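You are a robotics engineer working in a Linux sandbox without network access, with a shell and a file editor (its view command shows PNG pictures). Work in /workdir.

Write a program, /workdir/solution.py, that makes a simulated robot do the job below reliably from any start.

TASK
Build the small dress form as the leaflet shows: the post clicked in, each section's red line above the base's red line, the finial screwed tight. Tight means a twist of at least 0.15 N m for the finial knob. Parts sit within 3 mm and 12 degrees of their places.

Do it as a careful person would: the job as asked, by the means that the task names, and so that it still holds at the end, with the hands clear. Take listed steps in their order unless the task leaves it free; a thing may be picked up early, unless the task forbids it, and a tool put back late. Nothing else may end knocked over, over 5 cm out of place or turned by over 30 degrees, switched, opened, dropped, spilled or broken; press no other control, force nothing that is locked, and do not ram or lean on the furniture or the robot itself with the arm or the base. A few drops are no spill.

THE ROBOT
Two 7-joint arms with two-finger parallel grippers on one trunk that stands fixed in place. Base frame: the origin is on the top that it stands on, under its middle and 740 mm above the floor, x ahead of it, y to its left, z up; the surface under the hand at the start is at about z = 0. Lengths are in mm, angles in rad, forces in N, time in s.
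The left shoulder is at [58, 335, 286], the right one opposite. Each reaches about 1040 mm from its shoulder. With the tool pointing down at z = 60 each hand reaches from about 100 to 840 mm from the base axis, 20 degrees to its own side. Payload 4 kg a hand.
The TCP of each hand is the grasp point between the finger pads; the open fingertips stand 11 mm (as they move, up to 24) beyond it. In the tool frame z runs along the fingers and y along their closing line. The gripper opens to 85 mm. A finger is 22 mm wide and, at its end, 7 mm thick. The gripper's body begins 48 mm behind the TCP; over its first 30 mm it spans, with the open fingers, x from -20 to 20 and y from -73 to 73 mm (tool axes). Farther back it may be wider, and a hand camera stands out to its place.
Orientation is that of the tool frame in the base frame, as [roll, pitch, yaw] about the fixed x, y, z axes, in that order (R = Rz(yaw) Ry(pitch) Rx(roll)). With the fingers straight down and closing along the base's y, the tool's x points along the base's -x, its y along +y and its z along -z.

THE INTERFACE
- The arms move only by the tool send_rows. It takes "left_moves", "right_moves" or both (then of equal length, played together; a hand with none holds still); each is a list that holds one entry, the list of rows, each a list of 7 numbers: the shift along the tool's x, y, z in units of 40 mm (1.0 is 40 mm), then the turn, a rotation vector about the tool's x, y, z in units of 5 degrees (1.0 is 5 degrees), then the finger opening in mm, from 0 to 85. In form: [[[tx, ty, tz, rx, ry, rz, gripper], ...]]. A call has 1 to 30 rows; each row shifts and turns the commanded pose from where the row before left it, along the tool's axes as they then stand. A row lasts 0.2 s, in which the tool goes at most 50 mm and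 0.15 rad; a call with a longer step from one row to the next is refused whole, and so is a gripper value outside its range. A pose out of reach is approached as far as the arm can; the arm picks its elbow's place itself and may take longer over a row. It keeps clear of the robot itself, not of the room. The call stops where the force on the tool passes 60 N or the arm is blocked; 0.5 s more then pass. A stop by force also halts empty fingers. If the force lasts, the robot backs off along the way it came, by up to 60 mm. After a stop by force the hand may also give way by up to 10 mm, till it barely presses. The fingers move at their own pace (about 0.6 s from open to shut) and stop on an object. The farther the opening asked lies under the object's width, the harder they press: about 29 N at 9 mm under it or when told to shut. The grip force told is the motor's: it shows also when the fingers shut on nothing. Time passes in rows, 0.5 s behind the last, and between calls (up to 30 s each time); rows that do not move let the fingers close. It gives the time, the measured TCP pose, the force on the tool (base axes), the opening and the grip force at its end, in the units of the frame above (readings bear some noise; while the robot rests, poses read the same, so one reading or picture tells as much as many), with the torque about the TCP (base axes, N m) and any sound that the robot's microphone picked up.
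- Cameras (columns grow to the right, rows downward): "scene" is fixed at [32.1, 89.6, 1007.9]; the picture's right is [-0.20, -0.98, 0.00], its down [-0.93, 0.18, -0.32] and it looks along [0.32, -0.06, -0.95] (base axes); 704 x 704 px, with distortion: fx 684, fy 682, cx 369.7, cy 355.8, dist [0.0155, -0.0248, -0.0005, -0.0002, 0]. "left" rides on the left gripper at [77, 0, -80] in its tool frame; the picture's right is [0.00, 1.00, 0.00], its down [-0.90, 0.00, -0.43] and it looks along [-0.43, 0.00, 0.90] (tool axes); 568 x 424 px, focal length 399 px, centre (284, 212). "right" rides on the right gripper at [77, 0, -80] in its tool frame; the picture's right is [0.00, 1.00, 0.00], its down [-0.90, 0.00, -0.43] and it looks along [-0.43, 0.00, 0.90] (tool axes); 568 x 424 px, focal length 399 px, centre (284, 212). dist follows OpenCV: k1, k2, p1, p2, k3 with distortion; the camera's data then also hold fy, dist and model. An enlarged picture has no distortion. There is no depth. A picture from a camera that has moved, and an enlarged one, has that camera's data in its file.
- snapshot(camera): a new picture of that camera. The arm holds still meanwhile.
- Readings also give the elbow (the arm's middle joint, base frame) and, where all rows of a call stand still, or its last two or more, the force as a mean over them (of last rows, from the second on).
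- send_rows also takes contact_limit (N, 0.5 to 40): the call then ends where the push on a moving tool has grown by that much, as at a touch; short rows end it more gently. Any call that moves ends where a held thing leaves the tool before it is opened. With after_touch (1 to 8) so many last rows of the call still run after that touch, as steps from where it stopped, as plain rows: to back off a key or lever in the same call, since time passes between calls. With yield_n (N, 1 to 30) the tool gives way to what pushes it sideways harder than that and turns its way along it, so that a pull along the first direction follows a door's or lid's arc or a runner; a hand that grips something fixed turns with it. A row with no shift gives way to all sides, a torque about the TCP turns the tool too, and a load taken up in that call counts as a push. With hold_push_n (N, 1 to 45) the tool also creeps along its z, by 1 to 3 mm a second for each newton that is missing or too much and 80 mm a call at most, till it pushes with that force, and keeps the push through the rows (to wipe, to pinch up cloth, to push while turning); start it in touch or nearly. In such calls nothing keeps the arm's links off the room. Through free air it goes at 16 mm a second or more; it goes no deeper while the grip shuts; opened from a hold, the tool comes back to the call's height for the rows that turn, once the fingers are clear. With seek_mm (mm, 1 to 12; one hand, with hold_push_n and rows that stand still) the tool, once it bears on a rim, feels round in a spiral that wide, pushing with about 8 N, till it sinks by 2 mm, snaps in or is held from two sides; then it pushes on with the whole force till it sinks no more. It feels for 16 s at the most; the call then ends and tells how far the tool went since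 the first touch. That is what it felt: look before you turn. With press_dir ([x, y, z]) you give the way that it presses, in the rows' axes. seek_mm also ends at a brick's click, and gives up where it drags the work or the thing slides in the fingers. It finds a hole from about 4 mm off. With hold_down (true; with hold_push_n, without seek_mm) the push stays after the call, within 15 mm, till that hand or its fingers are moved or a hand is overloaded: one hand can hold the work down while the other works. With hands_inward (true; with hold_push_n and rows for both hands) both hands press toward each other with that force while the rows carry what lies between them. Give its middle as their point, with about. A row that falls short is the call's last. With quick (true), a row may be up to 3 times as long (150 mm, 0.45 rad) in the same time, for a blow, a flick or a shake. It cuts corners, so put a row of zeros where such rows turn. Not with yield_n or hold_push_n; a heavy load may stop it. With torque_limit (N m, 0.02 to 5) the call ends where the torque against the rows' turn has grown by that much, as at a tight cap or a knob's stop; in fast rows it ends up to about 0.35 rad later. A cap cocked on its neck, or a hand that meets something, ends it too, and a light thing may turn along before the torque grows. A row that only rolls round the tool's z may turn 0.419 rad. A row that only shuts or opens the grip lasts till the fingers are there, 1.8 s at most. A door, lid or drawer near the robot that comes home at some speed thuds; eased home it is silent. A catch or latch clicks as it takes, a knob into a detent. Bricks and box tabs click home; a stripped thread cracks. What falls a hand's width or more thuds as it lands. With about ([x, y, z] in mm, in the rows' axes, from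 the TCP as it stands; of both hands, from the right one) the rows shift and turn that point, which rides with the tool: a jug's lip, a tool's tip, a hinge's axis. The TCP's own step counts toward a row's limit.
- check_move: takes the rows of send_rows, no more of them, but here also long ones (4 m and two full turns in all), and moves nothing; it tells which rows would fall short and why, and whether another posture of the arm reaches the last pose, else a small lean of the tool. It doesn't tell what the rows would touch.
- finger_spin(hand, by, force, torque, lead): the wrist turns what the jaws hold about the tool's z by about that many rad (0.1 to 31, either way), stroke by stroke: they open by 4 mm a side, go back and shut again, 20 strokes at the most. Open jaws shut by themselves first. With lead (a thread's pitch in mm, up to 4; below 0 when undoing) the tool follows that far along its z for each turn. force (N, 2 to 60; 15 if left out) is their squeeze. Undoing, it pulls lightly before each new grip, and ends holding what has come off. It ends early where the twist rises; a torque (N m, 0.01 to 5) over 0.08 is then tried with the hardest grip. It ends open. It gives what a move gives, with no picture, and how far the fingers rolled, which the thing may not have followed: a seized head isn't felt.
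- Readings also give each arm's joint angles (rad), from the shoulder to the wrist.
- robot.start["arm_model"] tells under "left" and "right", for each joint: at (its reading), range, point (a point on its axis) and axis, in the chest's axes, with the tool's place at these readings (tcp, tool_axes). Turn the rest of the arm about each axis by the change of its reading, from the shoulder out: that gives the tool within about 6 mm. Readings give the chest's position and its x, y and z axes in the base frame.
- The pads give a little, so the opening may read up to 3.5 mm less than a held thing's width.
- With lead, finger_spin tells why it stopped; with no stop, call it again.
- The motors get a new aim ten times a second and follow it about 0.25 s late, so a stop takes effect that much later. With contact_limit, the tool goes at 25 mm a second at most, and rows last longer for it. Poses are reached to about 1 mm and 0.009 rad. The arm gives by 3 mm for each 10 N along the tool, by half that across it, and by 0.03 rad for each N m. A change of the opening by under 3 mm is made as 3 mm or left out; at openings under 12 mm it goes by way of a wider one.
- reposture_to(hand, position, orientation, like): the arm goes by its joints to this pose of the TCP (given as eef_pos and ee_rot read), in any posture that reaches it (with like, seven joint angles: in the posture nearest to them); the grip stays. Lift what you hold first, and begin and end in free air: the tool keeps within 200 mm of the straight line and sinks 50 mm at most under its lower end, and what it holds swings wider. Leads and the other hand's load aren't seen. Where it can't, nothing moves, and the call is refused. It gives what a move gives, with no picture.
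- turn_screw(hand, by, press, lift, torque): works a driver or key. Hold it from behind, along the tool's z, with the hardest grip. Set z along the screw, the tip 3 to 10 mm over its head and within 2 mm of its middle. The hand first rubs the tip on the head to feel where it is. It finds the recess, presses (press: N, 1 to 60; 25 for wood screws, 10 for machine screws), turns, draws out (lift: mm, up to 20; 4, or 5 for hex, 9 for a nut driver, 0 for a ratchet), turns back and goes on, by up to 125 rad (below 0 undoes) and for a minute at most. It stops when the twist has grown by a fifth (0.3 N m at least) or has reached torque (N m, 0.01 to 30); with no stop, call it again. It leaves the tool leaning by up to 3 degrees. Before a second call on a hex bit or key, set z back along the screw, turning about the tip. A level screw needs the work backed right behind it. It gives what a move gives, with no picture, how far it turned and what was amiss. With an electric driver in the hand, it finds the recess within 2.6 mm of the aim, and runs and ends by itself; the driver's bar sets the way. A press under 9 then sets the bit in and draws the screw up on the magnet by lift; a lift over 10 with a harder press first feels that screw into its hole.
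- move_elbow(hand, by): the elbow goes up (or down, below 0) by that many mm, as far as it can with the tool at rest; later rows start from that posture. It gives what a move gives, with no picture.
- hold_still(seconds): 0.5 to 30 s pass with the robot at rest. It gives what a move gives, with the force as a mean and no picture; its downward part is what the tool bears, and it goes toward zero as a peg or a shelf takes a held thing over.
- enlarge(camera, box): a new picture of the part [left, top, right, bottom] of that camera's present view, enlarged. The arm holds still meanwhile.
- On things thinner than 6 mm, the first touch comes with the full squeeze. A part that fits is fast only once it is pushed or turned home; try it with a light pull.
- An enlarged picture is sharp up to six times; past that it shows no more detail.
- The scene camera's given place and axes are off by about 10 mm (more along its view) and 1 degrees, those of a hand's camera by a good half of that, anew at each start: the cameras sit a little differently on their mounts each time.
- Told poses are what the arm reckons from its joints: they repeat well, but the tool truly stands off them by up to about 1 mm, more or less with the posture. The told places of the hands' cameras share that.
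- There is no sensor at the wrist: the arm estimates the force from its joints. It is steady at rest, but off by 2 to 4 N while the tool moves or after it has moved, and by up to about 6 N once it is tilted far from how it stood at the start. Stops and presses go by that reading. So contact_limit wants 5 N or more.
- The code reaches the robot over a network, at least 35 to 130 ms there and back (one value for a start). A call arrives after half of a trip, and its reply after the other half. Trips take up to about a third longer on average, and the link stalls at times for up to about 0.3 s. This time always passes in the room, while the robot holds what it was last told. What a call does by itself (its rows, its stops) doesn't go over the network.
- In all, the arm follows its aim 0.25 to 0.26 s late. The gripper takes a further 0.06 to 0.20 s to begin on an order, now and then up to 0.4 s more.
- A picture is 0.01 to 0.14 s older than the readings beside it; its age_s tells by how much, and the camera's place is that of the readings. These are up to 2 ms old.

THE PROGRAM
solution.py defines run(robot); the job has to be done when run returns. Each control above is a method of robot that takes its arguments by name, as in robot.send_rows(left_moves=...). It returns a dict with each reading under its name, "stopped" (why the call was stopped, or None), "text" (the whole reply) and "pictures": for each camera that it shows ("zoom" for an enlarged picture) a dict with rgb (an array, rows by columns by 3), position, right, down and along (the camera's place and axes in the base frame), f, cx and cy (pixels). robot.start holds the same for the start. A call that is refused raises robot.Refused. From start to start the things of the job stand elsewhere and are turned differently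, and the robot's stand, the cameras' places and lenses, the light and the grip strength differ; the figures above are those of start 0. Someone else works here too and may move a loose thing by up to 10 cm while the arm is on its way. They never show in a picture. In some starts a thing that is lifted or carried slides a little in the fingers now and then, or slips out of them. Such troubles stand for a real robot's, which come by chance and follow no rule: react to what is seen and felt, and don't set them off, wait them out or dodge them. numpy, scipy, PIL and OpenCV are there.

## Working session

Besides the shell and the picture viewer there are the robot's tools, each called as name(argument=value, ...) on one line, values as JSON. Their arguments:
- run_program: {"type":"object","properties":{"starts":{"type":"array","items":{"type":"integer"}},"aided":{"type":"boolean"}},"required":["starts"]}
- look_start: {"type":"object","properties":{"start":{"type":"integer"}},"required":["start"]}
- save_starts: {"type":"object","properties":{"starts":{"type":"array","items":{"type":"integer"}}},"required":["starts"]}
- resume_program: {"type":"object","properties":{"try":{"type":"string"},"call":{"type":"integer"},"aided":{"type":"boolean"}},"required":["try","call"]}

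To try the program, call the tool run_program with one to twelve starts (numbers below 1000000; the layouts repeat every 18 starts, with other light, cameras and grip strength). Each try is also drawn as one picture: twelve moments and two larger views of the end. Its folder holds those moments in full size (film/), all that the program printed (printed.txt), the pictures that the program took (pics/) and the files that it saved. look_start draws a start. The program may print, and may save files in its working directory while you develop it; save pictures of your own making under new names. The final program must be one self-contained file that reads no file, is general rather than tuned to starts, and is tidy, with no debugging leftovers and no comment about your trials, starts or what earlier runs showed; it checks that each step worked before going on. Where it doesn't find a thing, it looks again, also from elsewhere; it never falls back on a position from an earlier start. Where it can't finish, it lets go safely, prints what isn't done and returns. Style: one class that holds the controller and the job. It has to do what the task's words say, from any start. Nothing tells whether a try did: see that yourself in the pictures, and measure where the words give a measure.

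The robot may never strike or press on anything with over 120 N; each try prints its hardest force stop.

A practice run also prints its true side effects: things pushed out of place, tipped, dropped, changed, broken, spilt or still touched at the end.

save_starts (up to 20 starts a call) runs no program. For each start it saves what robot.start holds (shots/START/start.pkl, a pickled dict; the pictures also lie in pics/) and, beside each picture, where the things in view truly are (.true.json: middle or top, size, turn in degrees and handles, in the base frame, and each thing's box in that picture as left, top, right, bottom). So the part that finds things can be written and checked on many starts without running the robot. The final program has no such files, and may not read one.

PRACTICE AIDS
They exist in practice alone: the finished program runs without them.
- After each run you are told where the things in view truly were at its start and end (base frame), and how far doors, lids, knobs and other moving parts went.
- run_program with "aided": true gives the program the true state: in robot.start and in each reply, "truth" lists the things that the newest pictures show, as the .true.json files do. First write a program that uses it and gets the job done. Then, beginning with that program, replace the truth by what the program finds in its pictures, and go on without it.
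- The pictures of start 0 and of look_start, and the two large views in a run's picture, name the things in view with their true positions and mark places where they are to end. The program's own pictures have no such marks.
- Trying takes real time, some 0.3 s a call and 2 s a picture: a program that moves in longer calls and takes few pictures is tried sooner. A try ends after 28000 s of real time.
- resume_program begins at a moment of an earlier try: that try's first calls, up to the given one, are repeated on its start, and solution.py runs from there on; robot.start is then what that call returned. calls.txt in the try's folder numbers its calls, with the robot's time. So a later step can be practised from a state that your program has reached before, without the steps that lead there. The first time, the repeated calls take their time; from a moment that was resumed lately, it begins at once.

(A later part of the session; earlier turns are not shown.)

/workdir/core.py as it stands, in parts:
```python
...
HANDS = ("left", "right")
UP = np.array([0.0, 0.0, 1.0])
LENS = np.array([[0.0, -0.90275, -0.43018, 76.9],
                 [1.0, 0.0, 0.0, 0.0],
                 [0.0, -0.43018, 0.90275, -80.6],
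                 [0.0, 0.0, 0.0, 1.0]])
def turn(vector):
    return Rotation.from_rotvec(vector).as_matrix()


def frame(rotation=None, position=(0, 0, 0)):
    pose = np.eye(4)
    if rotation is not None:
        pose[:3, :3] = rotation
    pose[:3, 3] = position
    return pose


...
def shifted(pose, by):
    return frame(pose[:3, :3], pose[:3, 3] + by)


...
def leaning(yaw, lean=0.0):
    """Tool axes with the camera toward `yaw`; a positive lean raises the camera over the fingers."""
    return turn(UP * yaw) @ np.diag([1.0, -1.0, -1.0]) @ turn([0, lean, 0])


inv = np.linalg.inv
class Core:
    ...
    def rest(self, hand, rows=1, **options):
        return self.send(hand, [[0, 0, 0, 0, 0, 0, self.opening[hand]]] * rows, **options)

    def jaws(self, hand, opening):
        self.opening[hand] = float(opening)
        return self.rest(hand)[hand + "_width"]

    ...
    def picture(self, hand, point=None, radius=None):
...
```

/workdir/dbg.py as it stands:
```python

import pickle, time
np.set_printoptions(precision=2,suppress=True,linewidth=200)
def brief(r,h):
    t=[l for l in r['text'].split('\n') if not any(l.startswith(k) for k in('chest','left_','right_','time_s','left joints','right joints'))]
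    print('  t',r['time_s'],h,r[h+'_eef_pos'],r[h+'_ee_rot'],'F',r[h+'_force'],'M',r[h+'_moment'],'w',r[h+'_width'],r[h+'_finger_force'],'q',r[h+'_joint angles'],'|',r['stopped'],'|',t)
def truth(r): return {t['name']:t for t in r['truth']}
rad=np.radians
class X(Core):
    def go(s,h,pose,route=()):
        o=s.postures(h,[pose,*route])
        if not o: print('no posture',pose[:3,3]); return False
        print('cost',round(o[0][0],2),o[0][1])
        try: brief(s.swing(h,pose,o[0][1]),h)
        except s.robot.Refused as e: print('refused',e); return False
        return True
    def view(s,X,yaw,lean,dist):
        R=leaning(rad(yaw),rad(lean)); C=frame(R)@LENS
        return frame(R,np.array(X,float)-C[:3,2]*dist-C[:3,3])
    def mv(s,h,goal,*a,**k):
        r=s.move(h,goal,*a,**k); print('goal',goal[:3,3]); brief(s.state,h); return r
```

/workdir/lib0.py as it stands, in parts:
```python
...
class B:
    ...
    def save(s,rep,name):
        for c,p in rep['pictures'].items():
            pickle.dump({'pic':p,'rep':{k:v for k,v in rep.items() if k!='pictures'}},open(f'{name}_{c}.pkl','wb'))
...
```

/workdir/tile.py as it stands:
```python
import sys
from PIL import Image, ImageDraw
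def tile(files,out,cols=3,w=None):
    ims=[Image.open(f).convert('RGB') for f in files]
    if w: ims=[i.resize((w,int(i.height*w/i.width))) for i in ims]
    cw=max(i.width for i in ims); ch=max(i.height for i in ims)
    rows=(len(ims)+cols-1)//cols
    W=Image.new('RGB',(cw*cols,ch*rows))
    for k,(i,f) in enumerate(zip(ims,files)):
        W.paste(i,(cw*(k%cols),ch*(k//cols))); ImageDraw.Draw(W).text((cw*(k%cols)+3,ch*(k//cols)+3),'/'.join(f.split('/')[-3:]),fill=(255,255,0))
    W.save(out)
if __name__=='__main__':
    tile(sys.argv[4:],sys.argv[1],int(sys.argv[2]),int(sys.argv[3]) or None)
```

```bash
cd /workdir && cat t5.py; cat t6.py; tail -30 runs/007_start2/printed.txt | cut -c1-400
```

```text
from shapefit import *
from scipy.optimize import least_squares
D,T=pickle.load(open('runs/007_start2/data.pkl','rb'))
for v in D.values():
    for s in v: prepare(s)
def base(p): return loft([(p[7],p[8],p[8],2),(p[0],75,75,2),(p[1],p[2],p[2],2),(28,p[3],p[3],2)],strokes=slot(p[4],p[5],28)+wedge((p[5],28),(p[3],28),(p[2],p[1]),spread=p[6]/100))
p=[7,10,73,21,7.4,4.4,7,0,73]
t=T['dress form base']; P0=frame(turn(UP*np.radians(t['yaw'])),[*t['centre'][:2],0])
S=[];Ms=[];Ps=[]
for h in HANDS:
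    P,M,sc=fit(base(p),P0,D['base_'+h],np.eye(4),[5,5,.01,1e-4,1e-4,.1],(12,8,5,3,2),[6,6,6,.012,.012,.012])
    S+=D['base_'+h]; Ms+=[M]*len(D['base_'+h]); Ps+=[P]*len(D['base_'+h])
p,Ps=shapefit(base,p,[2,2,2,2,.5,.5,1,1,2],Ps,S,Ms,[3,3,3,.02,.02,.02],(4,3,2,2,1.5,1.5,1,1,1,1))
sheet([draw(base(p),Ps[i],S[i],Ms[i]) for i in(0,2,6,7,8,9)],'v/a.png',2)
top=frame(None,[0,0,28])
for h in HANDS:
    idx=[i for i,s in enumerate(S) if s['hand']==h]; obs=[inv(S[i]['told']@Ms[i])@Ps[i]@top for i in idx]
    def res(x):
        B=P0@top@twist(x[6:]); return np.array([untwist(inv(B)@S[i]['told']@twist(x[:6])@o)*[1,1,1,100,100,100] for i,o in zip(idx,obs)])
    r=least_squares(lambda x:res(x).ravel(),np.zeros(12)); print(h,r.x); print(res(r.x))
pickle.dump((S,Ms,Ps),open('t5.pkl','wb'))
from shapefit import *
import sys
from scipy.interpolate import PchipInterpolator
D,T=pickle.load(open('runs/007_start2/data.pkl','rb'))
for v in D.values():
    for s in v: prepare(s)
MT={'left':twist(np.array([-2.373,9.139,1.132,.003,-.002,.004])),'right':twist(np.array([.847,.522,1.41,.019,.004,.008]))}
def section(zs,tape):
    def make(p):
        k=len(zs); a,b,f=p[:k],p[k:2*k],p[2*k:3*k]; n0,n1,ha,hb,sp,tz=p[3*k:]
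        H=zs[-1]; pw=np.interp(zs,[0,H*.3,H*.8],[n0,n0,n1])
        rows=[(z,a[i],b[i],pw[i],f[i]) for i,z in enumerate(zs)]
        return loft(rows,rings=[(k-1,ANY),(np.interp(tz,zs,np.arange(k)),LINE)],strokes=slot(ha,hb,H)+wedge((hb,H),(f[-1],H),spread=sp/100))
    return make
init={'hip':([0,7.5,15,22.5,30,37.5,45],[42,43.5,44,43.5,42.5,41,39],[26.5,27,27.5,27.3,27,26,25],16,15),
 'waist':([0,7.5,15,22.5,30,37.5,45],[39,36.5,34,33,33.5,34.5,36],[25,23.5,22,21,21.5,22,23],16,22),
 'bust':([0,7,14,21,28,35,42],[36,37.5,39,39.5,40,40,40],[23,25,26.5,27.5,27,26,25],16,22),
 'shoulder':([0,6,12,18,24,30,35,40,48],[40,43,45,44,36,24,16,13,13],[25,24,22,20,17.5,15,13.5,13,13],10,41)}
ims=[]
for n in sys.argv[1:]:
    zs,a,b,sp,tz=init[n]; k=len(zs); make=section(zs,tz)
    p=np.array([*a,*b,*b,2.4,2.4 if n!='shoulder' else 2,7.8,4.8,sp,tz]); ps=np.array([1.5]*(3*k)+[.2,.2,.5,.5,2,3])
    t=T[n+' section']; P=frame(turn(UP*np.radians(t['yaw'])),[t['centre'][0]+.3,t['centre'][1]+.8,10.5])
    S=D[n]; print(n)
    P,_,sc=fit(make(p),P,S,MT['left'],[2,2,1,.003,.003,.03],(6,4,3)); print(P[:3,3],t['centre'])
    p,Ps=shapefit(make,p,ps,[P]*len(S),S,[MT['left']]*len(S),[.5,.5,.5,.003,.003,.005],(6,4,4,3,3,2,2,1.5,1.5,1))
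    print(np.column_stack([zs,p[:3*k].reshape(3,k).T]),p[3*k:])
    ims+=[draw(make(p),Ps[i],S[i],MT['left'],1) for i in range(len(S))][:6]
sheet(ims,'v/a.png',4)
cost 1.22 [0.87 0.8  0.01 1.17 0.33 1.58 0.65]
refused it found no way there; nothing moved
cost 0.86 [ 0.79  0.57 -0.63  1.91  0.84  1.32  0.49]
  t 247.8 left [318.7, 74.1, 172.9] [3.139, 0.605, -2.36] F [-1.2, -0.7, -0.1] M [0.08, -0.31, 0.14] w 85.2 0.1 q [0.794, 0.564, -0.62, 1.911, 0.833, 1.312, 0.504] | None | []
no posture [318.18 325.82 172.69]
cost 0.64 [-0.42  0.57 -1.06  1.98  0.24  1.24  2.37]
  t 254.7 left [275.7, 214.2, 183.8] [3.14, -0.44, -3.136] F [-0.5, 0.7, -0.6] M [-0.06, -0.19, -0.17] w 85.2 0.0 q [-0.421, 0.578, -1.065, 1.976, 0.246, 1.248, 2.353] | None | []
cost 1.28 [-0.58  0.14 -1.16  2.25  0.18  0.84 -0.69]
  t 265.0 left [277.1, 214.1, 184.3] [-3.141, 0.002, 0.0] F [-0.8, -1.0, -0.8] M [0.15, -0.22, 0.23] w 85.2 0.1 q [-0.513, 0.119, -1.065, 2.255, 0.14, 0.836, -0.644] | None | []
cost 1.02 [-1.81  0.49 -1.28  2.26  0.02  1.   -1.08]
  t 269.8 left [242.3, 378.5, 185.9] [3.138, 0.522, 1.571] F [-2.1, 0.2, -1.2] M [0.12, -0.33, 0.2] w 85.2 0.1 q [-1.787, 0.449, -1.222, 2.262, -0.03, 1.0, -1.012] | None | []
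no posture [ 77.   214.   185.66]
cost 0.85 [-1.45 -0.72 -2.21  1.64 -0.2   1.43  0.85]
  t 276.9 left [242.0, 49.3, 185.6] [3.14, 0.524, -1.569] F [-0.9, -0.3, 1.5] M [0.1, 0.06, 0.08] w 85.2 0.0 q [-1.442, -0.735, -2.183, 1.642, -0.215, 1.433, 0.876] | None | []
cost 0.26 [-0.77 -0.61 -2.17  2.01 -0.    1.14  0.96]
  t 280.2 left [115.5, 88.2, 170.8] [3.141, 0.609, -2.36] F [-0.3, -1.8, 0.0] M [0.28, -0.16, 0.23] w 85.2 0.0 q [-0.784, -0.592, -2.203, 2.009, 0.016, 1.141, 0.935] | None | []
no posture [116.18 339.82 170.69]
cost 1.18 [-0.51  0.86 -1.01  1.44  0.51  1.62  2.6 ]
  t 286.6 left [450.7, 325.1, 187.0] [3.14, -0.438, 3.14] F [-0.4, -1.2, 0.7] M [0.38, -0.09, -0.08] w 85.2 0.1 q [-0.504, 0.864, -1.0, 1.435, 0.511, 1.621, 2.604] | None | []
cost 0.7 [-0.69  0.55 -1.02  1.85  0.53  1.06 -0.55]
  t 297.4 left [451.6, 324.8, 187.3] [3.142, 0.0, 0.002] F [-1.9, -1.2, 1.5] M [0.28, -0.16, -0.11] w 85.2 0.0 q [-0.703, 0.557, -1.049, 1.847, 0.552, 1.065, -0.564] | None | []
cost 0.35 [-1.22  0.71 -0.81  1.63  0.03  1.24 -1.11]
  t 300.6 left [416.7, 490.7, 188.4] [3.14, 0.527, 1.571] F [-1.8, -0.6, -1.2] M [0.17, -0.44, 0.17] w 85.2 0.1 q [-1.185, 0.688, -0.747, 1.628, -0.012, 1.239, -1.063] | None | []
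no posture [252.   325.   188.66]
cost 0.68 [ 0.52  0.6  -0.34  1.61  0.54  1.41  0.52]
  t 306.9 left [417.2, 160.0, 188.6] [3.142, 0.522, -1.569] F [0.1, -0.6, 1.6] M [-0.03, 0.08, 0.12] w 85.2 0.1 q [0.518, 0.6, -0.337, 1.613, 0.534, 1.408, 0.52] | None | []
cost 1.22 [ 0.54  0.37 -0.8   2.29  0.86  1.16  0.41]
  t 310.2 left [291.2, 199.5, 173.9] [-3.141, 0.609, -2.358] F [-1.1, -0.3, 1.0] M [0.11, -0.08, 0.24] w 85.2 0.0 q [0.545, 0.367, -0.784, 2.295, 0.857, 1.154, 0.426] | None | []
cost 2.07 [-2.07  0.56 -1.22  2.31 -0.14  0.69 -1.36]
  t 318.4 left [291.7, 451.0, 173.5] [-3.141, 0.608, 2.356] F [-1.2, -0.5, -1.5] M [-0.11, -0.38, -0.05] w 85.2 0.1 q [-2.047, 0.527, -1.183, 2.314, -0.187, 0.695, -1.309] | None | []
```

```bash
cd /workdir && cat shots/0/pics/*scene*.true.json; python3 - <<'E'
import pickle,numpy as np
from PIL import Image
D,T=pickle.load(open('runs/007_start2/data.pkl','rb'))
ims=[D['finial'][i]['rgb'] for i in range(len(D['finial']))]+[D['hip'][0]['rgb'],D['shoulder'][1]['rgb'],D['bust'][1]['rgb'],D['base_right'][0]['rgb'], D['foot'][0]['rgb']]
ims=ims[:9]
print([i.shape for i in ims])
Image.fromarray(np.vstack([np.hstack(ims[i:i+3]) for i in range(0,9,3)])).save('v/a.png')
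E
```

```text
{"time_s": 0.0, "things": [{"name": "dress form base", "centre": [397.0, 10.0, 14.0], "size": [150.0, 150.0, 28.0], "yaw": 89.0, "tilt": 0, "foot_top_z": [0.0, 28.0], "box": [311, 294, 408, 387]}, {"name": "hip section", "centre": [248.0, 357.0, 31.0], "size": [88.0, 55.0, 45.0], "yaw": 27.0, "tilt": 13, "foot_top_z": [-3.0, 64.0], "box": [109, 447, 166, 505]}, {"name": "waist section", "centre": [417.0, 219.0, 32.0], "size": [78.0, 50.0, 45.0], "yaw": -106.0, "tilt": 0, "foot_top_z": [9.0, 54.0], "box": [194, 328, 248, 368]}, {"name": "bust section", "centre": [292.0, 233.0, 30.0], "size": [80.0, 55.0, 42.0], "yaw": 61.0, "tilt": 0, "foot_top_z": [9.0, 51.0], "box": [191, 407, 248, 450]}, {"name": "shoulder section", "centre": [490.0, 341.0, 30.0], "size": [90.0, 50.0, 48.0], "yaw": 113.0, "tilt": 12, "foot_top_z": [-2.0, 62.0], "box": [106, 301, 164, 343]}, {"name": "neck disc", "centre": [276.0, -205.0, 14.0], "size": [32.0, 32.0, 10.0], "yaw": 70.0, "tilt": 0, "foot_top_z": [9.0, 19.0], "box": [504, 377, 526, 399]}, {"name": "form post", "centre": [407.0, -278.0, 27.0], "size": [28.0, 28.0, 244.0], "yaw": -1.0, "tilt": 90, "foot_top_z": [13.0, 41.0], "box": [462, 282, 616, 314]}, {"name": "finial knob", "centre": [332.0, -269.0, 22.0], "size": [27.0, 27.0, 34.0], "yaw": 151.0, "tilt": 93, "foot_top_z": [8.0, 37.0], "box": [537, 330, 557, 354]}, {"name": "torso parts board", "centre": [363.0, 288.0, 5.0], "size": [270.0, 220.0, 9.0], "yaw": -91.0, "tilt": 0, "foot_top_z": [0.0, 9.0], "box": [86, 313, 282, 483]}, {"name": "dress form leaflet", "centre": [608.0, -21.0, 133.0], "size": [420.0, 193.0, 265.0], "yaw": -87.0, "tilt": 0, "foot_top_z": [0.0, 265.0], "box": [183, 65, 492, 299]}, {"name": "blue sample shorts", "centre": [350.0, 543.0, 31.0], "corners":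 [[214.0, 505.0, 14.0], [422.0, 458.0, 67.0], [462.0, 568.0, 5.0], [322.0, 648.0, 9.0]], "top_z": 102.0, "own_corners": [[308.0, 503.0, 1.0], [435.0, 531.0, 2.0], [400.0, 580.0, 2.0], [264.0, 590.0, 1.0]], "lies_open": 0.23, "neck": [353.0, 651.0, 4.0], "box": [-2, 356, 68, 521]}, {"name": "post parts board", "centre": [362.0, -277.0, 14.0], "size": [280.0, 200.0, 27.0], "yaw": -91.0, "tilt": 0, "foot_top_z": [0.0, 27.0], "box": [443, 258, 649, 405]}]}[(424, 568, 3), (424, 568, 3), (424, 568, 3), (424, 568, 3), (424, 568, 3), (424, 568, 3), (424, 568, 3), (424, 568, 3), (424, 568, 3)]
```

View /workdir/v/a.png

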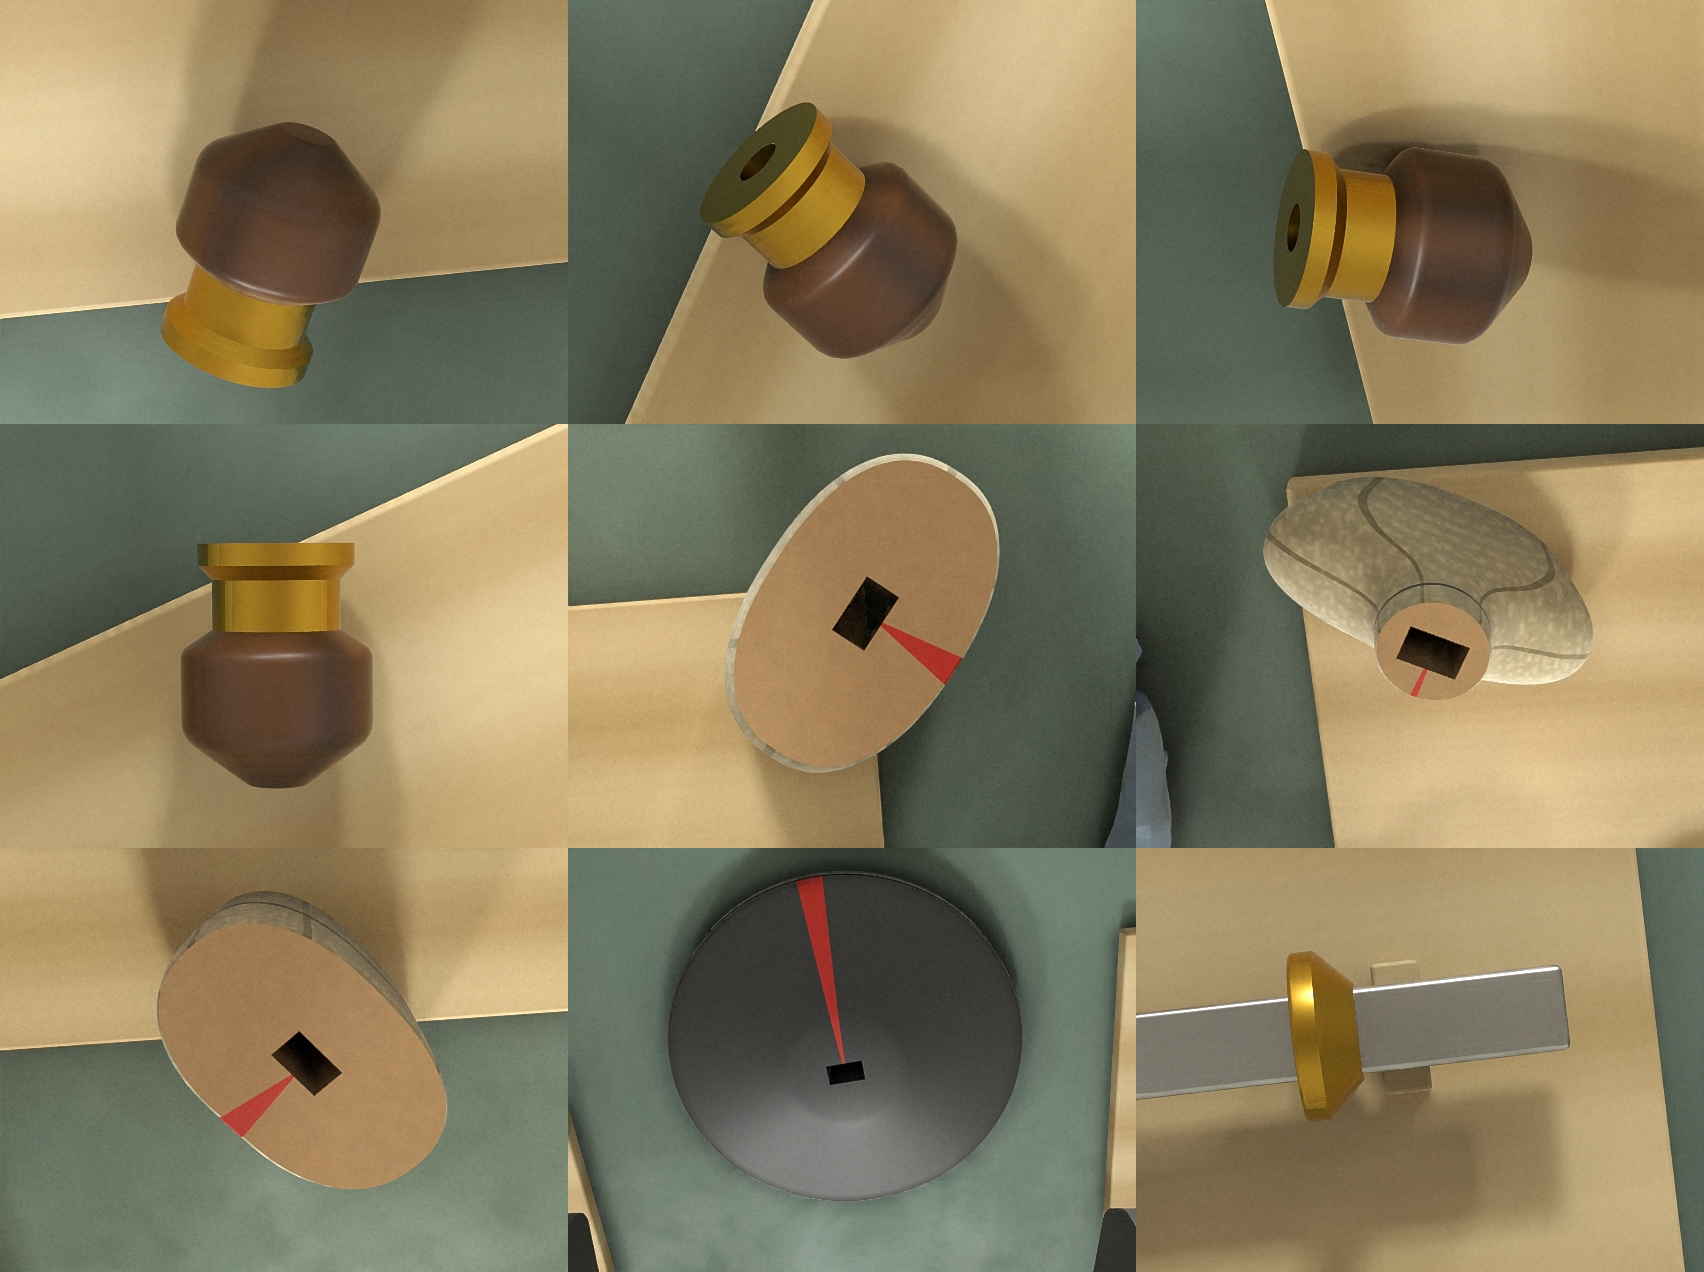

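```bash
cd /workdir && python3 - <<'E'
import pickle,json,glob,numpy as np
np.set_printoptions(precision=2,suppress=True,linewidth=200)
S=pickle.load(open('shots/0/start.pkl','rb'))
for k,v in S['arm_model']['right'].items(): print(k,np.array(v))
for s in range(18):
    T={}
    for f in glob.glob(f'shots/{s}/pics/*.true.json'):
        for t in json.load(open(f))['things']: T[t['name']]=t
    b=T.get('dress form base'); l=T.get('dress form leaflet')
    print(s,b and (b['centre'],b['yaw']),l and (l['centre'],l['yaw']),[(n[:4],t['centre'][:2],t.get('yaw'),t.get('tilt')) for n,t in T.items() if n in('form post','finial knob','neck disc')])
E
```

```text
at [ 0.52  0.23 -0.23  1.47  0.05  1.45  2.4 ]
range [[-3.05  3.05]
 [-2.2   2.2 ]
 [-3.05  3.05]
 [ 0.03  2.53]
 [-3.05  3.05]
 [-2.04  2.04]
 [-3.05  3.05]]
point [[  60.  -330.  -128.3]
 [  62.7 -334.7    0. ]
 [ 107.3 -316.7  204.9]
 [ 144.6 -288.4  410.1]
 [ 292.7 -143.6  385.5]
 [ 370.   -72.3  372.9]
 [ 369.5  -72.4  205.4]]
axis [[ 0.    0.    1.  ]
 [-0.49  0.87  0.  ]
 [-0.2  -0.11 -0.97]
 [-0.67  0.74  0.05]
 [-0.73 -0.67  0.12]
 [-0.68  0.74  0.  ]
 [ 0.    0.    1.  ]]
slides [False False False False False False False]
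tcp [369.3 -72.5  63.4]
tool_axes [[-1.  0.  0.]
 [ 0.  1. -0.]
 [-0. -0. -1.]]
0 ([397.0, 10.0, 14.0], 89.0) ([608.0, -21.0, 133.0], -87.0) [('neck', [276.0, -205.0], 70.0, 0), ('form', [407.0, -278.0], -1.0, 90), ('fini', [332.0, -269.0], 151.0, 93)]
1 ([320.0, -50.0, 14.0], -94.0) ([542.0, -107.0, 133.0], -91.0) [('neck', [304.0, -376.0], -88.0, 0), ('form', [360.0, -335.0], 0.0, 90), ('fini', [240.0, -379.0], 68.0, 79)]
2 ([392.0, -39.0, 14.0], 100.0) ([618.0, -54.0, 133.0], -89.0) [('neck', [309.0, -418.0], 29.0, 0), ('form', [403.0, -295.0], 6.0, 90), ('fini', [272.0, -297.0], -18.0, 93)]
3 ([221.0, -95.0, 14.0], 166.0) ([484.0, -108.0, 133.0], -88.0) [('neck', [212.0, -306.0], 145.0, 0), ('form', [275.0, -344.0], 1.0, 90)]
4 ([356.0, -33.0, 14.0], -102.0) ([568.0, -55.0, 133.0], -89.0) [('neck', [218.0, -180.0], -25.0, 0), ('form', [321.0, -329.0], -10.0, 90), ('fini', [452.0, -384.0], 23.0, 93)]
5 ([198.0, -42.0, 14.0], -164.0) ([518.0, -33.0, 133.0], -90.0) [('neck', [171.0, -382.0], 93.0, 25), ('form', [328.0, -333.0], -6.0, 90), ('fini', [198.0, -320.0], 26.0, 80)]
6 ([370.0, 59.0, 14.0], -98.0) ([609.0, 70.0, 133.0], -87.0) [('neck', [452.0, -65.0], -66.0, 27), ('form', [411.0, -199.0], 9.0, 90), ('fini', [289.0, -325.0], 85.0, 93)]
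7 ([319.0, 8.0, 14.0], -97.0) ([562.0, 10.0, 133.0], -90.0) [('neck', [299.0, -209.0], -74.0, 0), ('form', [347.0, -240.0], 0.0, 90)]
8 ([215.0, 55.0, 14.0], 165.0) ([514.0, 76.0, 133.0], -89.0) [('neck', [218.0, -160.0], -104.0, 0), ('form', [297.0, -190.0], 0.0, 90), ('fini', [158.0, -173.0], -118.0, 93)]
9 ([317.0, -36.0, 14.0], 66.0) ([612.0, -40.0, 133.0], -90.0) [('neck', [284.0, -214.0], -65.0, 0), ('form', [425.0, -297.0], 1.0, 90), ('fini', [349.0, -391.0], 94.0, 93)]
10 ([405.0, -90.0, 14.0], -94.0) ([607.0, -59.0, 133.0], -89.0) [('neck', [259.0, -249.0], -21.0, 0), ('form', [385.0, -370.0], -3.0, 90), ('fini', [566.0, -430.0], -13.0, 93)]
11 ([351.0, -42.0, 14.0], -11.0) ([562.0, -40.0, 133.0], -90.0) [('neck', [220.0, -388.0], 72.0, 0), ('form', [330.0, -331.0], -19.0, 90), ('fini', [235.0, -248.0], 58.0, 93)]
12 ([310.0, -34.0, 14.0], 12.0) ([550.0, -42.0, 133.0], -87.0) [('neck', [271.0, -417.0], 112.0, 0), ('form', [326.0, -314.0], -2.0, 90), ('fini', [221.0, -202.0], -95.0, 93)]
13 ([255.0, 12.0, 14.0], -104.0) ([504.0, -69.0, 133.0], -89.0) [('neck', [163.0, -277.0], -153.0, 0), ('form', [293.0, -249.0], -3.0, 90), ('fini', [342.0, -205.0], -68.0, 93)]
14 ([353.0, -133.0, 14.0], -17.0) ([605.0, -136.0, 133.0], -90.0) [('form', [390.0, -387.0], 3.0, 90)]
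15 ([342.0, -41.0, 14.0], -89.0) ([558.0, -51.0, 133.0], -93.0) [('neck', [206.0, -159.0], 171.0, 0), ('form', [320.0, -301.0], -5.0, 90), ('fini', [200.0, -361.0], -37.0, 93)]
16 ([366.0, -93.0, 14.0], -6.0) ([605.0, -121.0, 133.0], -93.0) [('neck', [253.0, -321.0], 48.0, 0), ('form', [385.0, -358.0], 3.0, 90), ('fini', [435.0, -356.0], -99.0, 93)]
17 ([279.0, -25.0, 14.0], -91.0) ([559.0, -56.0, 133.0], -90.0) [('neck', [262.0, -291.0], -16.0, 0), ('form', [341.0, -287.0], -1.0, 90), ('fini', [275.0, -400.0], 21.0, 93)]
```

```bash
cd /workdir && cat > e2.py <<'E'
def grip(yaw,lean,c,depth):
    R=leaning(yaw,lean); return frame(R,np.array(c,float)-R[:,2]*depth)
def run(robot):
    b=X(robot); T=truth(robot.start); h='right'
    b.go('right',frame(leaning(rad(120)),[250,-480,420])); b.go('left',frame(leaning(rad(-120)),[250,480,420]))
    t=T['form post']; R=turn(UP*np.radians(t['yaw']))@turn([np.radians(90),0,0]); P=frame(R,np.array(t['centre'])-R[:,2]*122)
    t=T['dress form base']; B=frame(turn(UP*rad(t['yaw'])),[*t['centre'][:2],0])
    g=grip(rad(90),rad(-45),[0,0,78],13)
    b.jaws(h,40)
    b.go(h,shifted(P@g,UP*80),[P@g]); b.mv(h,P@g,20); b.jaws(h,0); brief(b.state,h); b.mv(h,shifted(P@g,UP*200))
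    put=B@frame(turn(UP*np.pi),[0,0,32])@g
    b.go(h,shifted(put,UP*150),[put]); b.mv(h,put); b.rest(h,2); b.picture(h); b.picture(h,B[:3,3]+[0,0,30],40)
    d=(put[:3,:3].T@-UP).tolist()
    b.rest(h,5,hold_push_n=20,seek_mm=5,press_dir=d); brief(b.state,h); b.picture(h,B[:3,3]+[0,0,30],40)
    b.rest(h,5,hold_push_n=35,press_dir=d); brief(b.state,h); b.picture(h,B[:3,3]+[0,0,30],40)
    b.jaws(h,40); b.mv(h,b.aim[h]@frame(None,[0,0,-80])); b.picture(h); r=robot.snapshot(camera='scene'); print(r['truth'])
    b.go('right',frame(leaning(rad(120)),[250,-480,420]))
E
cat core.py dbg.py e2.py > solution.py
```

```text
(no output)
```

run_program(starts=[11], aided=true)

```text
start 11: the program ran to its end; ended at 59 s after 21 calls; force stops 0; side effects: none; picture: runs/008_start11/film.png
truly, at the start (base frame, mm): dress form base middle [351.0, -42.0, 14.0], turned -11.0 degrees; hip section middle [253.0, 334.0, 32.0], turned -136.0 degrees; waist section middle [302.0, 178.0, 32.0], turned -135.0 degrees; bust section middle [197.0, 178.0, 27.0], turned 80.0 degrees; shoulder section middle [457.0, 262.0, 30.0], turned -105.0 degrees; neck disc middle [220.0, -388.0, 14.0], turned 72.0 degrees; form post middle [330.0, -331.0, 27.0], turned -19.0 degrees; finial knob middle [235.0, -248.0, 22.0], turned 58.0 degrees; dress form leaflet middle [562.0, -40.0, 133.0], turned -90.0 degrees; torso parts board middle [324.0, 219.0, 5.0], turned -97.0 degrees; post parts board middle [287.0, -316.0, 14.0], turned -109.0 degrees; blue sample shorts middle [299.0, 493.0, 31.0], its own corners (two of the hem, then the upper outer ends) [[258.0, 453.0, 1.0], [385.0, 481.0, 2.0], [349.0, 530.0, 2.0], [214.0, 540.0, 1.0]], the middle of its top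 edge [303.0, 601.0, 4.0], 23% lying open
truly, at the end (base frame, mm): dress form base middle [351.0, -42.0, 14.0], turned -11.0 degrees; hip section middle [253.0, 334.0, 32.0], turned -136.0 degrees; waist section middle [302.0, 178.0, 32.0], turned -135.0 degrees; bust section middle [197.0, 178.0, 27.0], turned 80.0 degrees; shoulder section middle [457.0, 262.0, 30.0], turned -105.0 degrees; neck disc middle [220.0, -388.0, 14.0], turned 72.0 degrees; form post middle [457.0, -106.0, 10.0], turned -178.0 degrees; finial knob middle [235.0, -248.0, 22.0], turned 77.0 degrees; blue sample shorts middle [299.0, 493.0, 31.0], its own corners (two of the hem, then the upper outer ends) [[258.0, 453.0, 1.0], [385.0, 481.0, 2.0], [349.0, 530.0, 2.0], [214.0, 540.0, 1.0]], the middle of its top edge [303.0, 601.0, 4.0], 23% lying open; post parts board middle [288.0, -316.0, 14.0], turned -109.0 degrees
3.6 right [426.1, -51.9, 236.9] [3.14, -0.786, 1.241] F [0.1, -1.2, -3.7] M [0.27, -0.14, -0.31] w 14.1 37.8 q [0.049, 0.25, -0.222, 2.19, 1.887, -0.611, -1.114] | None | []
goal [ 407.65 -105.41  293.43]
  t 45.7 right [407.1, -105.8, 293.3] [3.136, -0.785, 1.241] F [1.0, 0.6, -1.6] M [0.03, 0.04, -0.25] w 40.3 0.0 q [-0.056, 0.07, -0.124, 2.164, 2.115, -0.852, -1.281] | None | []
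[{'name': 'dress form base', 'centre': [351.0, -42.0, 14.0], 'size': [150.0, 150.0, 28.0], 'yaw': -11.0, 'tilt': 0, 'foot_top_z': [0.0, 28.0]}, {'name': 'hip section', 'centre': [253.0, 334.0, 32.0], 'size': [88.0, 55.0, 45.0], 'yaw': -136.0, 'tilt': 0, 'foot_top_z': [9.0, 54.0]}, {'name': 'waist section', 'centre': [302.0, 178.0, 32.0], 'size': [78.0, 50.0, 45.0], 'yaw': -135.0, 'tilt': 0, 'foot_top_z': [9.0, 54.0]}, {'name': 'bust section', 'centre': [197.0, 178.0, 27.0], 'size': [80.0, 55.0, 42.0], 'yaw': 80.0, 'tilt': 17, 'foot_top_z': [-2.0, 56.0]}, {'name': 'shoulder section', 'centre': [457.0, 262.0, 30.0], 'size': [90.0, 50.0, 48.0], 'yaw': -105.0, 'tilt': 14, 'foot_top_z': [-1.0, 60.0]}, {'name': 'neck disc', 'centre': [220.0, -388.0, 14.0], 'size': [32.0, 32.0, 10.0], 'yaw': 72.0, 'tilt': 0, 'foot_top_z': [9.0, 19.0]}, {'name': 'form post', 'centre': [457.0, -106.0, 10.0], 'size': [28.0, 28.0, 244.0], 'yaw': -178.0, 'tilt': 93, 'foot_top_z': [-12.0, 31.0]}, {'name': 'finial knob', 'centre': [235.0, -248.0, 22.0], 'size': [27.0, 27.0, 34.0], 'yaw': 77.0, 'tilt': 93, 'foot_top_z': [8.0, 37.0]}, {'name': 'dress form leaflet', 'centre': [564.0, -40.0, 133.0], 'size': [420.0, 193.0, 265.0], 'yaw': -90.0, 'tilt': 0, 'foot_top_z': [0.0, 265.0]}, {'name': 'post parts board', 'centre': [288.0, -316.0, 14.0], 'size': [280.0, 200.0, 27.0], 'yaw': -109.0, 'tilt': 0, 'foot_top_z': [0.0, 27.0]}, {'name': 'blue sample shorts', 'centre': [299.0, 493.0, 31.0], 'corners': [[164.0, 455.0, 14.0], [372.0, 408.0, 67.0], [412.0, 518.0, 5.0], [272.0, 598.0, 9.0]], 'top_z': 102.0, 'own_corners': [[258.0, 453.0, 1.0], [385.0, 481.0, 2.0], [349.0, 530.0, 2.0], [214.0, 540.0, 1.0]], 'lies_open': 0.23, 'neck': [303.0, 601.0, 4.0]}, {'name': 'torso parts board', 'centre': [324.0, 219.0, 5.0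], 'size': [270.0, 220.0, 9.0], 'yaw': -97.0, 'tilt': 0, 'foot_top_z': [0.0, 9.0]}]
cost 1.7 [ 0.27 -0.26  0.67  1.67  0.16  1.68  2.49]
  t 58.6 right [250.1, -480.1, 420.1] [-3.14, 0.002, 2.091] F [1.2, 0.0, -0.3] M [0.28, 0.17, -0.17] w 40.3 0.0 q [0.269, -0.265, 0.665, 1.667, 0.166, 1.682, 2.489] | None | []
```

```bash
cd /workdir && cut -c1-420 runs/008_start11/printed.txt; ls runs/008_start11/pics; python3 tile.py v/a.png 3 568 runs/008_start11/pics/*.png
```

```text
cost 0.65 [-0.12 -0.2   0.42  1.66  0.08  1.67  2.63]
  t 4.6 right [250.2, -480.2, 419.9] [-3.14, 0.002, 2.098] F [1.3, 0.6, -1.4] M [-0.08, 0.0, -0.23] w 85.3 0.0 q [-0.115, -0.202, 0.417, 1.66, 0.086, 1.667, 2.63] | None | []
cost 0.86 [ 0.27 -0.26  0.67  1.67  0.16  1.68  2.49]
  t 10.8 left [249.9, 480.0, 420.2] [3.142, 0.002, -2.098] F [0.5, 0.8, 0.0] M [-0.03, -0.04, -0.08] w 85.3 0.1 q [0.265, -0.264, 0.663, 1.665, 0.162, 1.684, 2.499] | None | []
cost 4.09 [-0.59  0.55  0.14  2.42  2.06 -0.92 -0.17]
  t 22.2 right [341.6, -298.4, 116.1] [3.14, -0.78, 1.239] F [0.9, -0.1, -1.6] M [0.12, -0.02, -0.29] w 40.3 0.1 q [-0.609, 0.545, 0.113, 2.424, 2.058, -0.908, -0.178] | None | []
goal [ 341.33 -298.09   36.19]
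  t 23.6 right [340.8, -298.1, 35.9] [-3.142, -0.788, 1.241] F [-0.6, 1.0, -0.3] M [-0.22, -0.1, -0.25] w 40.3 0.0 q [-0.644, 0.841, 0.075, 2.428, 1.805, -0.803, 0.192] | None | []
  t 24.8 right [340.7, -298.1, 36.2] [-3.142, -0.788, 1.241] F [-0.1, 1.0, -0.5] M [-0.17, -0.07, -0.1] w 14.1 38.8 q [-0.644, 0.84, 0.075, 2.429, 1.803, -0.803, 0.192] | None | []
goal [ 341.33 -298.09  236.19]
  t 26.6 right [340.7, -298.0, 236.0] [-3.141, -0.785, 1.24] F [0.4, 0.1, -3.7] M [0.08, -0.09, -0.13] w 14.1 39.1 q [-0.553, 0.178, 0.168, 2.286, 2.328, -1.196, -0.665] | None | []
cost 3.94 [-0.38  0.11 -0.67  2.25 -1.08  0.71 -1.22]
refused it found no way there; nothing moved
goal [349.25 -51.02 119.19]
  t 28.1 right [389.9, -155.4, 236.6] [3.14, -0.784, 1.241] F [1.1, -0.5, -2.9] M [0.02, -0.11, -0.06] w 14.1 38.5 q [-0.197, 0.157, -0.08, 2.311, 2.025, -0.859, -0.934] | None | []
  t 41.9 right [416.1, -80.4, 236.5] [3.14, -0.786, 1.241] F [0.6, -1.4, -2.5] M [0.07, -0.06, -0.18] w 14.1 38.7 q [-0.017, 0.216, -0.192, 2.234, 1.908, -0.674, -1.058] | None | []
  t 43.6 right [426.1, -51.9, 236.9] [3.14, -0.786, 1.241] F [0.1, -1.2, -3.7] M [0.27, -0.14, -0.31] w 14.1 37.8 q [0.049, 0.25, -0.222, 2.19, 1.887, -0.611, -1.114] | None | []
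goal [ 407.65 -105.41  293.43]
  t 45.7 right [407.1, -105.8, 293.3] [3.136, -0.785, 1.241] F [1.0, 0.6, -1.6] M [0.03, 0.04, -0.25] w 40.3 0.0 q [-0.056, 0.07, -0.124, 2.164, 2.115, -0.852, -1.281] | None | []
[{'name': 'dress form base', 'centre': [351.0, -42.0, 14.0], 'size': [150.0, 150.0, 28.0], 'yaw': -11.0, 'tilt': 0, 'foot_top_z': [0.0, 28.0]}, {'name': 'hip section', 'centre': [253.0, 334.0, 32.0], 'size': [88.0, 55.0, 45.0], 'yaw': -136.0, 'tilt': 0, 'foot_top_z': [9.0, 54.0]}, {'name': 'waist section', 'centre': [302.0, 178.0, 32.0], 'size': [78.0, 50.0, 45.0], 'yaw': -135.0, 'tilt': 0, 'foot_top_z': [9.0, 54.0]}
cost 1.7 [ 0.27 -0.26  0.67  1.67  0.16  1.68  2.49]
  t 58.6 right [250.1, -480.1, 420.1] [-3.14, 0.002, 2.091] F [1.2, 0.0, -0.3] M [0.28, 0.17, -0.17] w 40.3 0.0 q [0.269, -0.265, 0.665, 1.667, 0.166, 1.682, 2.489] | None | []
000_left.json
000_left.png
000_right.json
000_right.png
000_scene.json
000_scene.png
014_right.json
014_right.png
015_zoom.json
015_zoom.png
018_zoom.json
018_zoom.png
020_zoom.json
020_zoom.png
023_right.json
023_right.png
024_scene.json
024_scene.png
```

View /workdir/v/a.png

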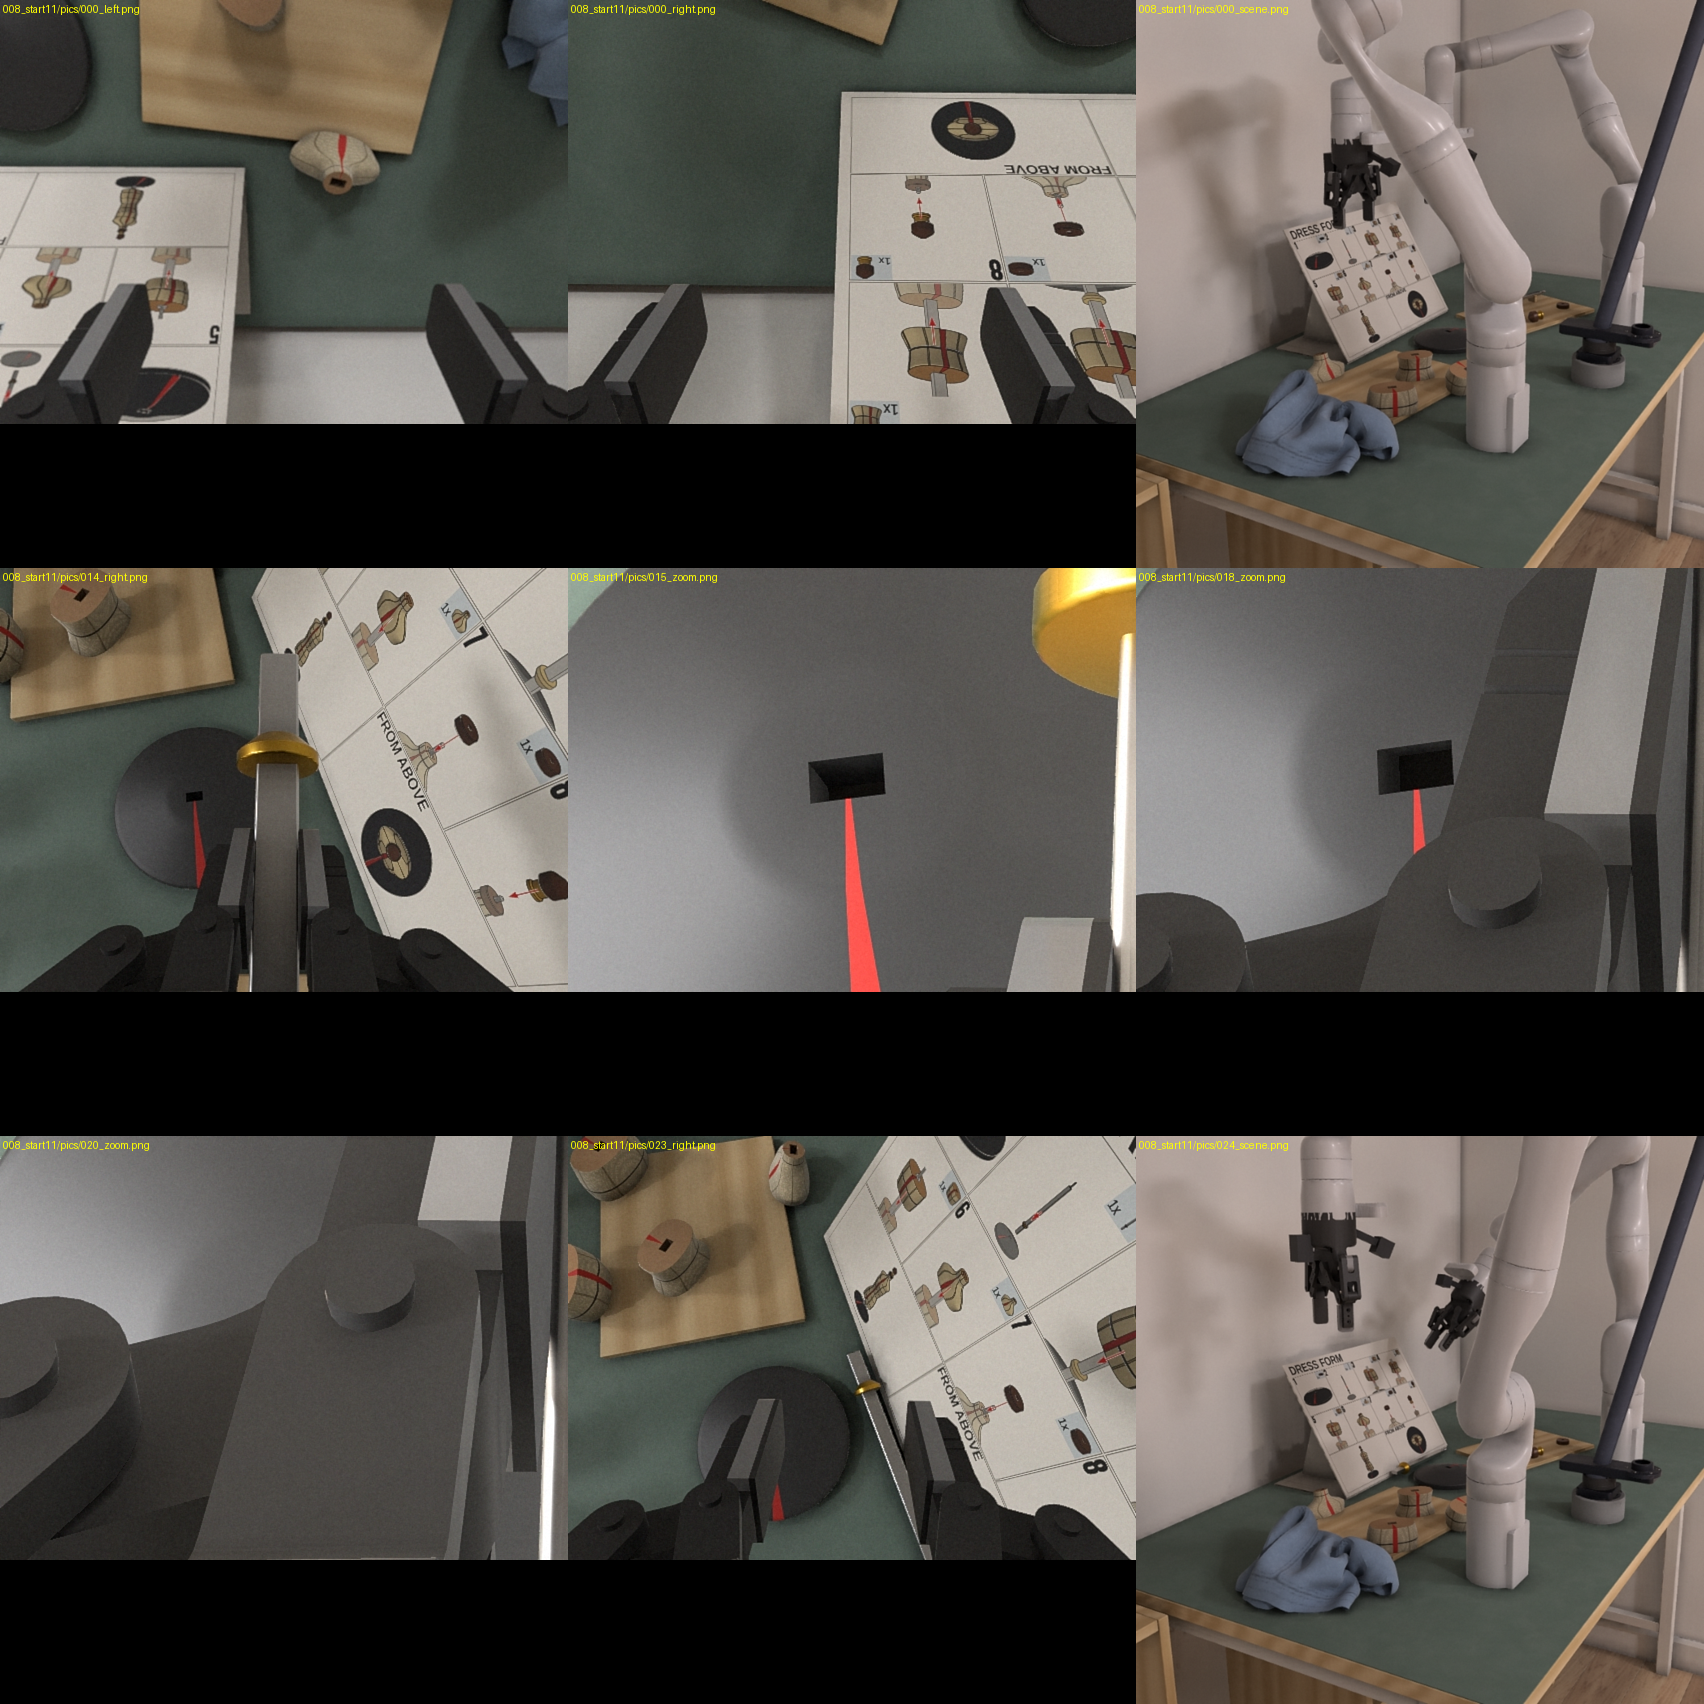

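```bash
cd /workdir && python3 - <<'E'
import pickle,numpy as np
from core import *
np.set_printoptions(precision=4,suppress=True,linewidth=200)
L=[]
for s in range(18):
    S=pickle.load(open(f'shots/{s}/start.pkl','rb'))
    for h in HANDS:
        p=S['pictures'][h]; told=frame(np.column_stack([p['right'],p['down'],p['along']]),p['position'])
        m=S['arm_model'][h]; tool=frame(np.array(m['tool_axes']).T,np.array(m['tcp'])+S['chest position'])
        d=inv(LENS)@inv(tool)@told
        L.append([*d[:3,3],*Rotation.from_matrix(d[:3,:3]).as_rotvec(),p['f'],p['cx'],p['cy'],*S['chest position'],*np.array(m['point'][0])])
L=np.array(L); print(L.mean(0)); print(L.std(0)); print(L[:6]); print(S.keys()); print(p.keys()); print(m['tool_axes'],m['tcp'])
E
```

```text
[   0.1295   -0.0061    0.0267    0.        0.0001   -0.0004  398.9     284.      212.       -0.0167   -0.0056  285.8278   60.        0.     -128.3   ]
[  0.4818   0.4937   0.3755   0.0007   0.0009   0.0009   0.       0.       0.       0.1118   0.0848   0.1096   0.     330.       0.    ]
[[  -0.2715   -0.144    -0.2396    0.0005   -0.0003   -0.      398.9     284.      212.        0.        0.2     285.8      60.      330.     -128.3   ]
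 [  -0.9259    0.428     0.1444    0.0007   -0.0005   -0.0001  398.9     284.      212.        0.        0.2     285.8      60.     -330.     -128.3   ]
 [  -0.2834    0.1721   -0.3612    0.0002   -0.0011   -0.0006  398.9     284.      212.       -0.        0.1     285.7      60.      330.     -128.3   ]
 [   0.307     1.016     1.5937    0.0003   -0.001    -0.0005  398.9     284.      212.       -0.        0.1     285.7      60.     -330.     -128.3   ]
 [   0.1065   -0.9155    0.024    -0.        0.0012    0.0026  398.9     284.      212.        0.1      -0.      285.9      60.      330.     -128.3   ]
 [   0.9616    0.3292    0.2593   -0.0001    0.0013    0.0022  398.9     284.      212.        0.1      -0.      285.9      60.     -330.     -128.3   ]]
dict_keys(['stopped', 'text', 'time_s', 'left_eef_pos', 'left_ee_rot', 'left_force', 'left_moment', 'left_width', 'left_finger_force', 'left_joint angles', 'left_elbow', 'right_eef_pos', 'right_ee_rot', 'right_force', 'right_moment', 'right_width', 'right_finger_force', 'right_joint angles', 'right_elbow', 'chest position', 'chest axes', 'pictures', 'arm_model'])
dict_keys(['position', 'right', 'down', 'along', 'f', 'cx', 'cy', 'age_s', 'rgb'])
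[[-1.0, -0.0006, -0.0016], [-0.0006, 1.0, 0.0027], [0.0016, 0.0027, -1.0]] [421.1, -183.9, 49.5]
```

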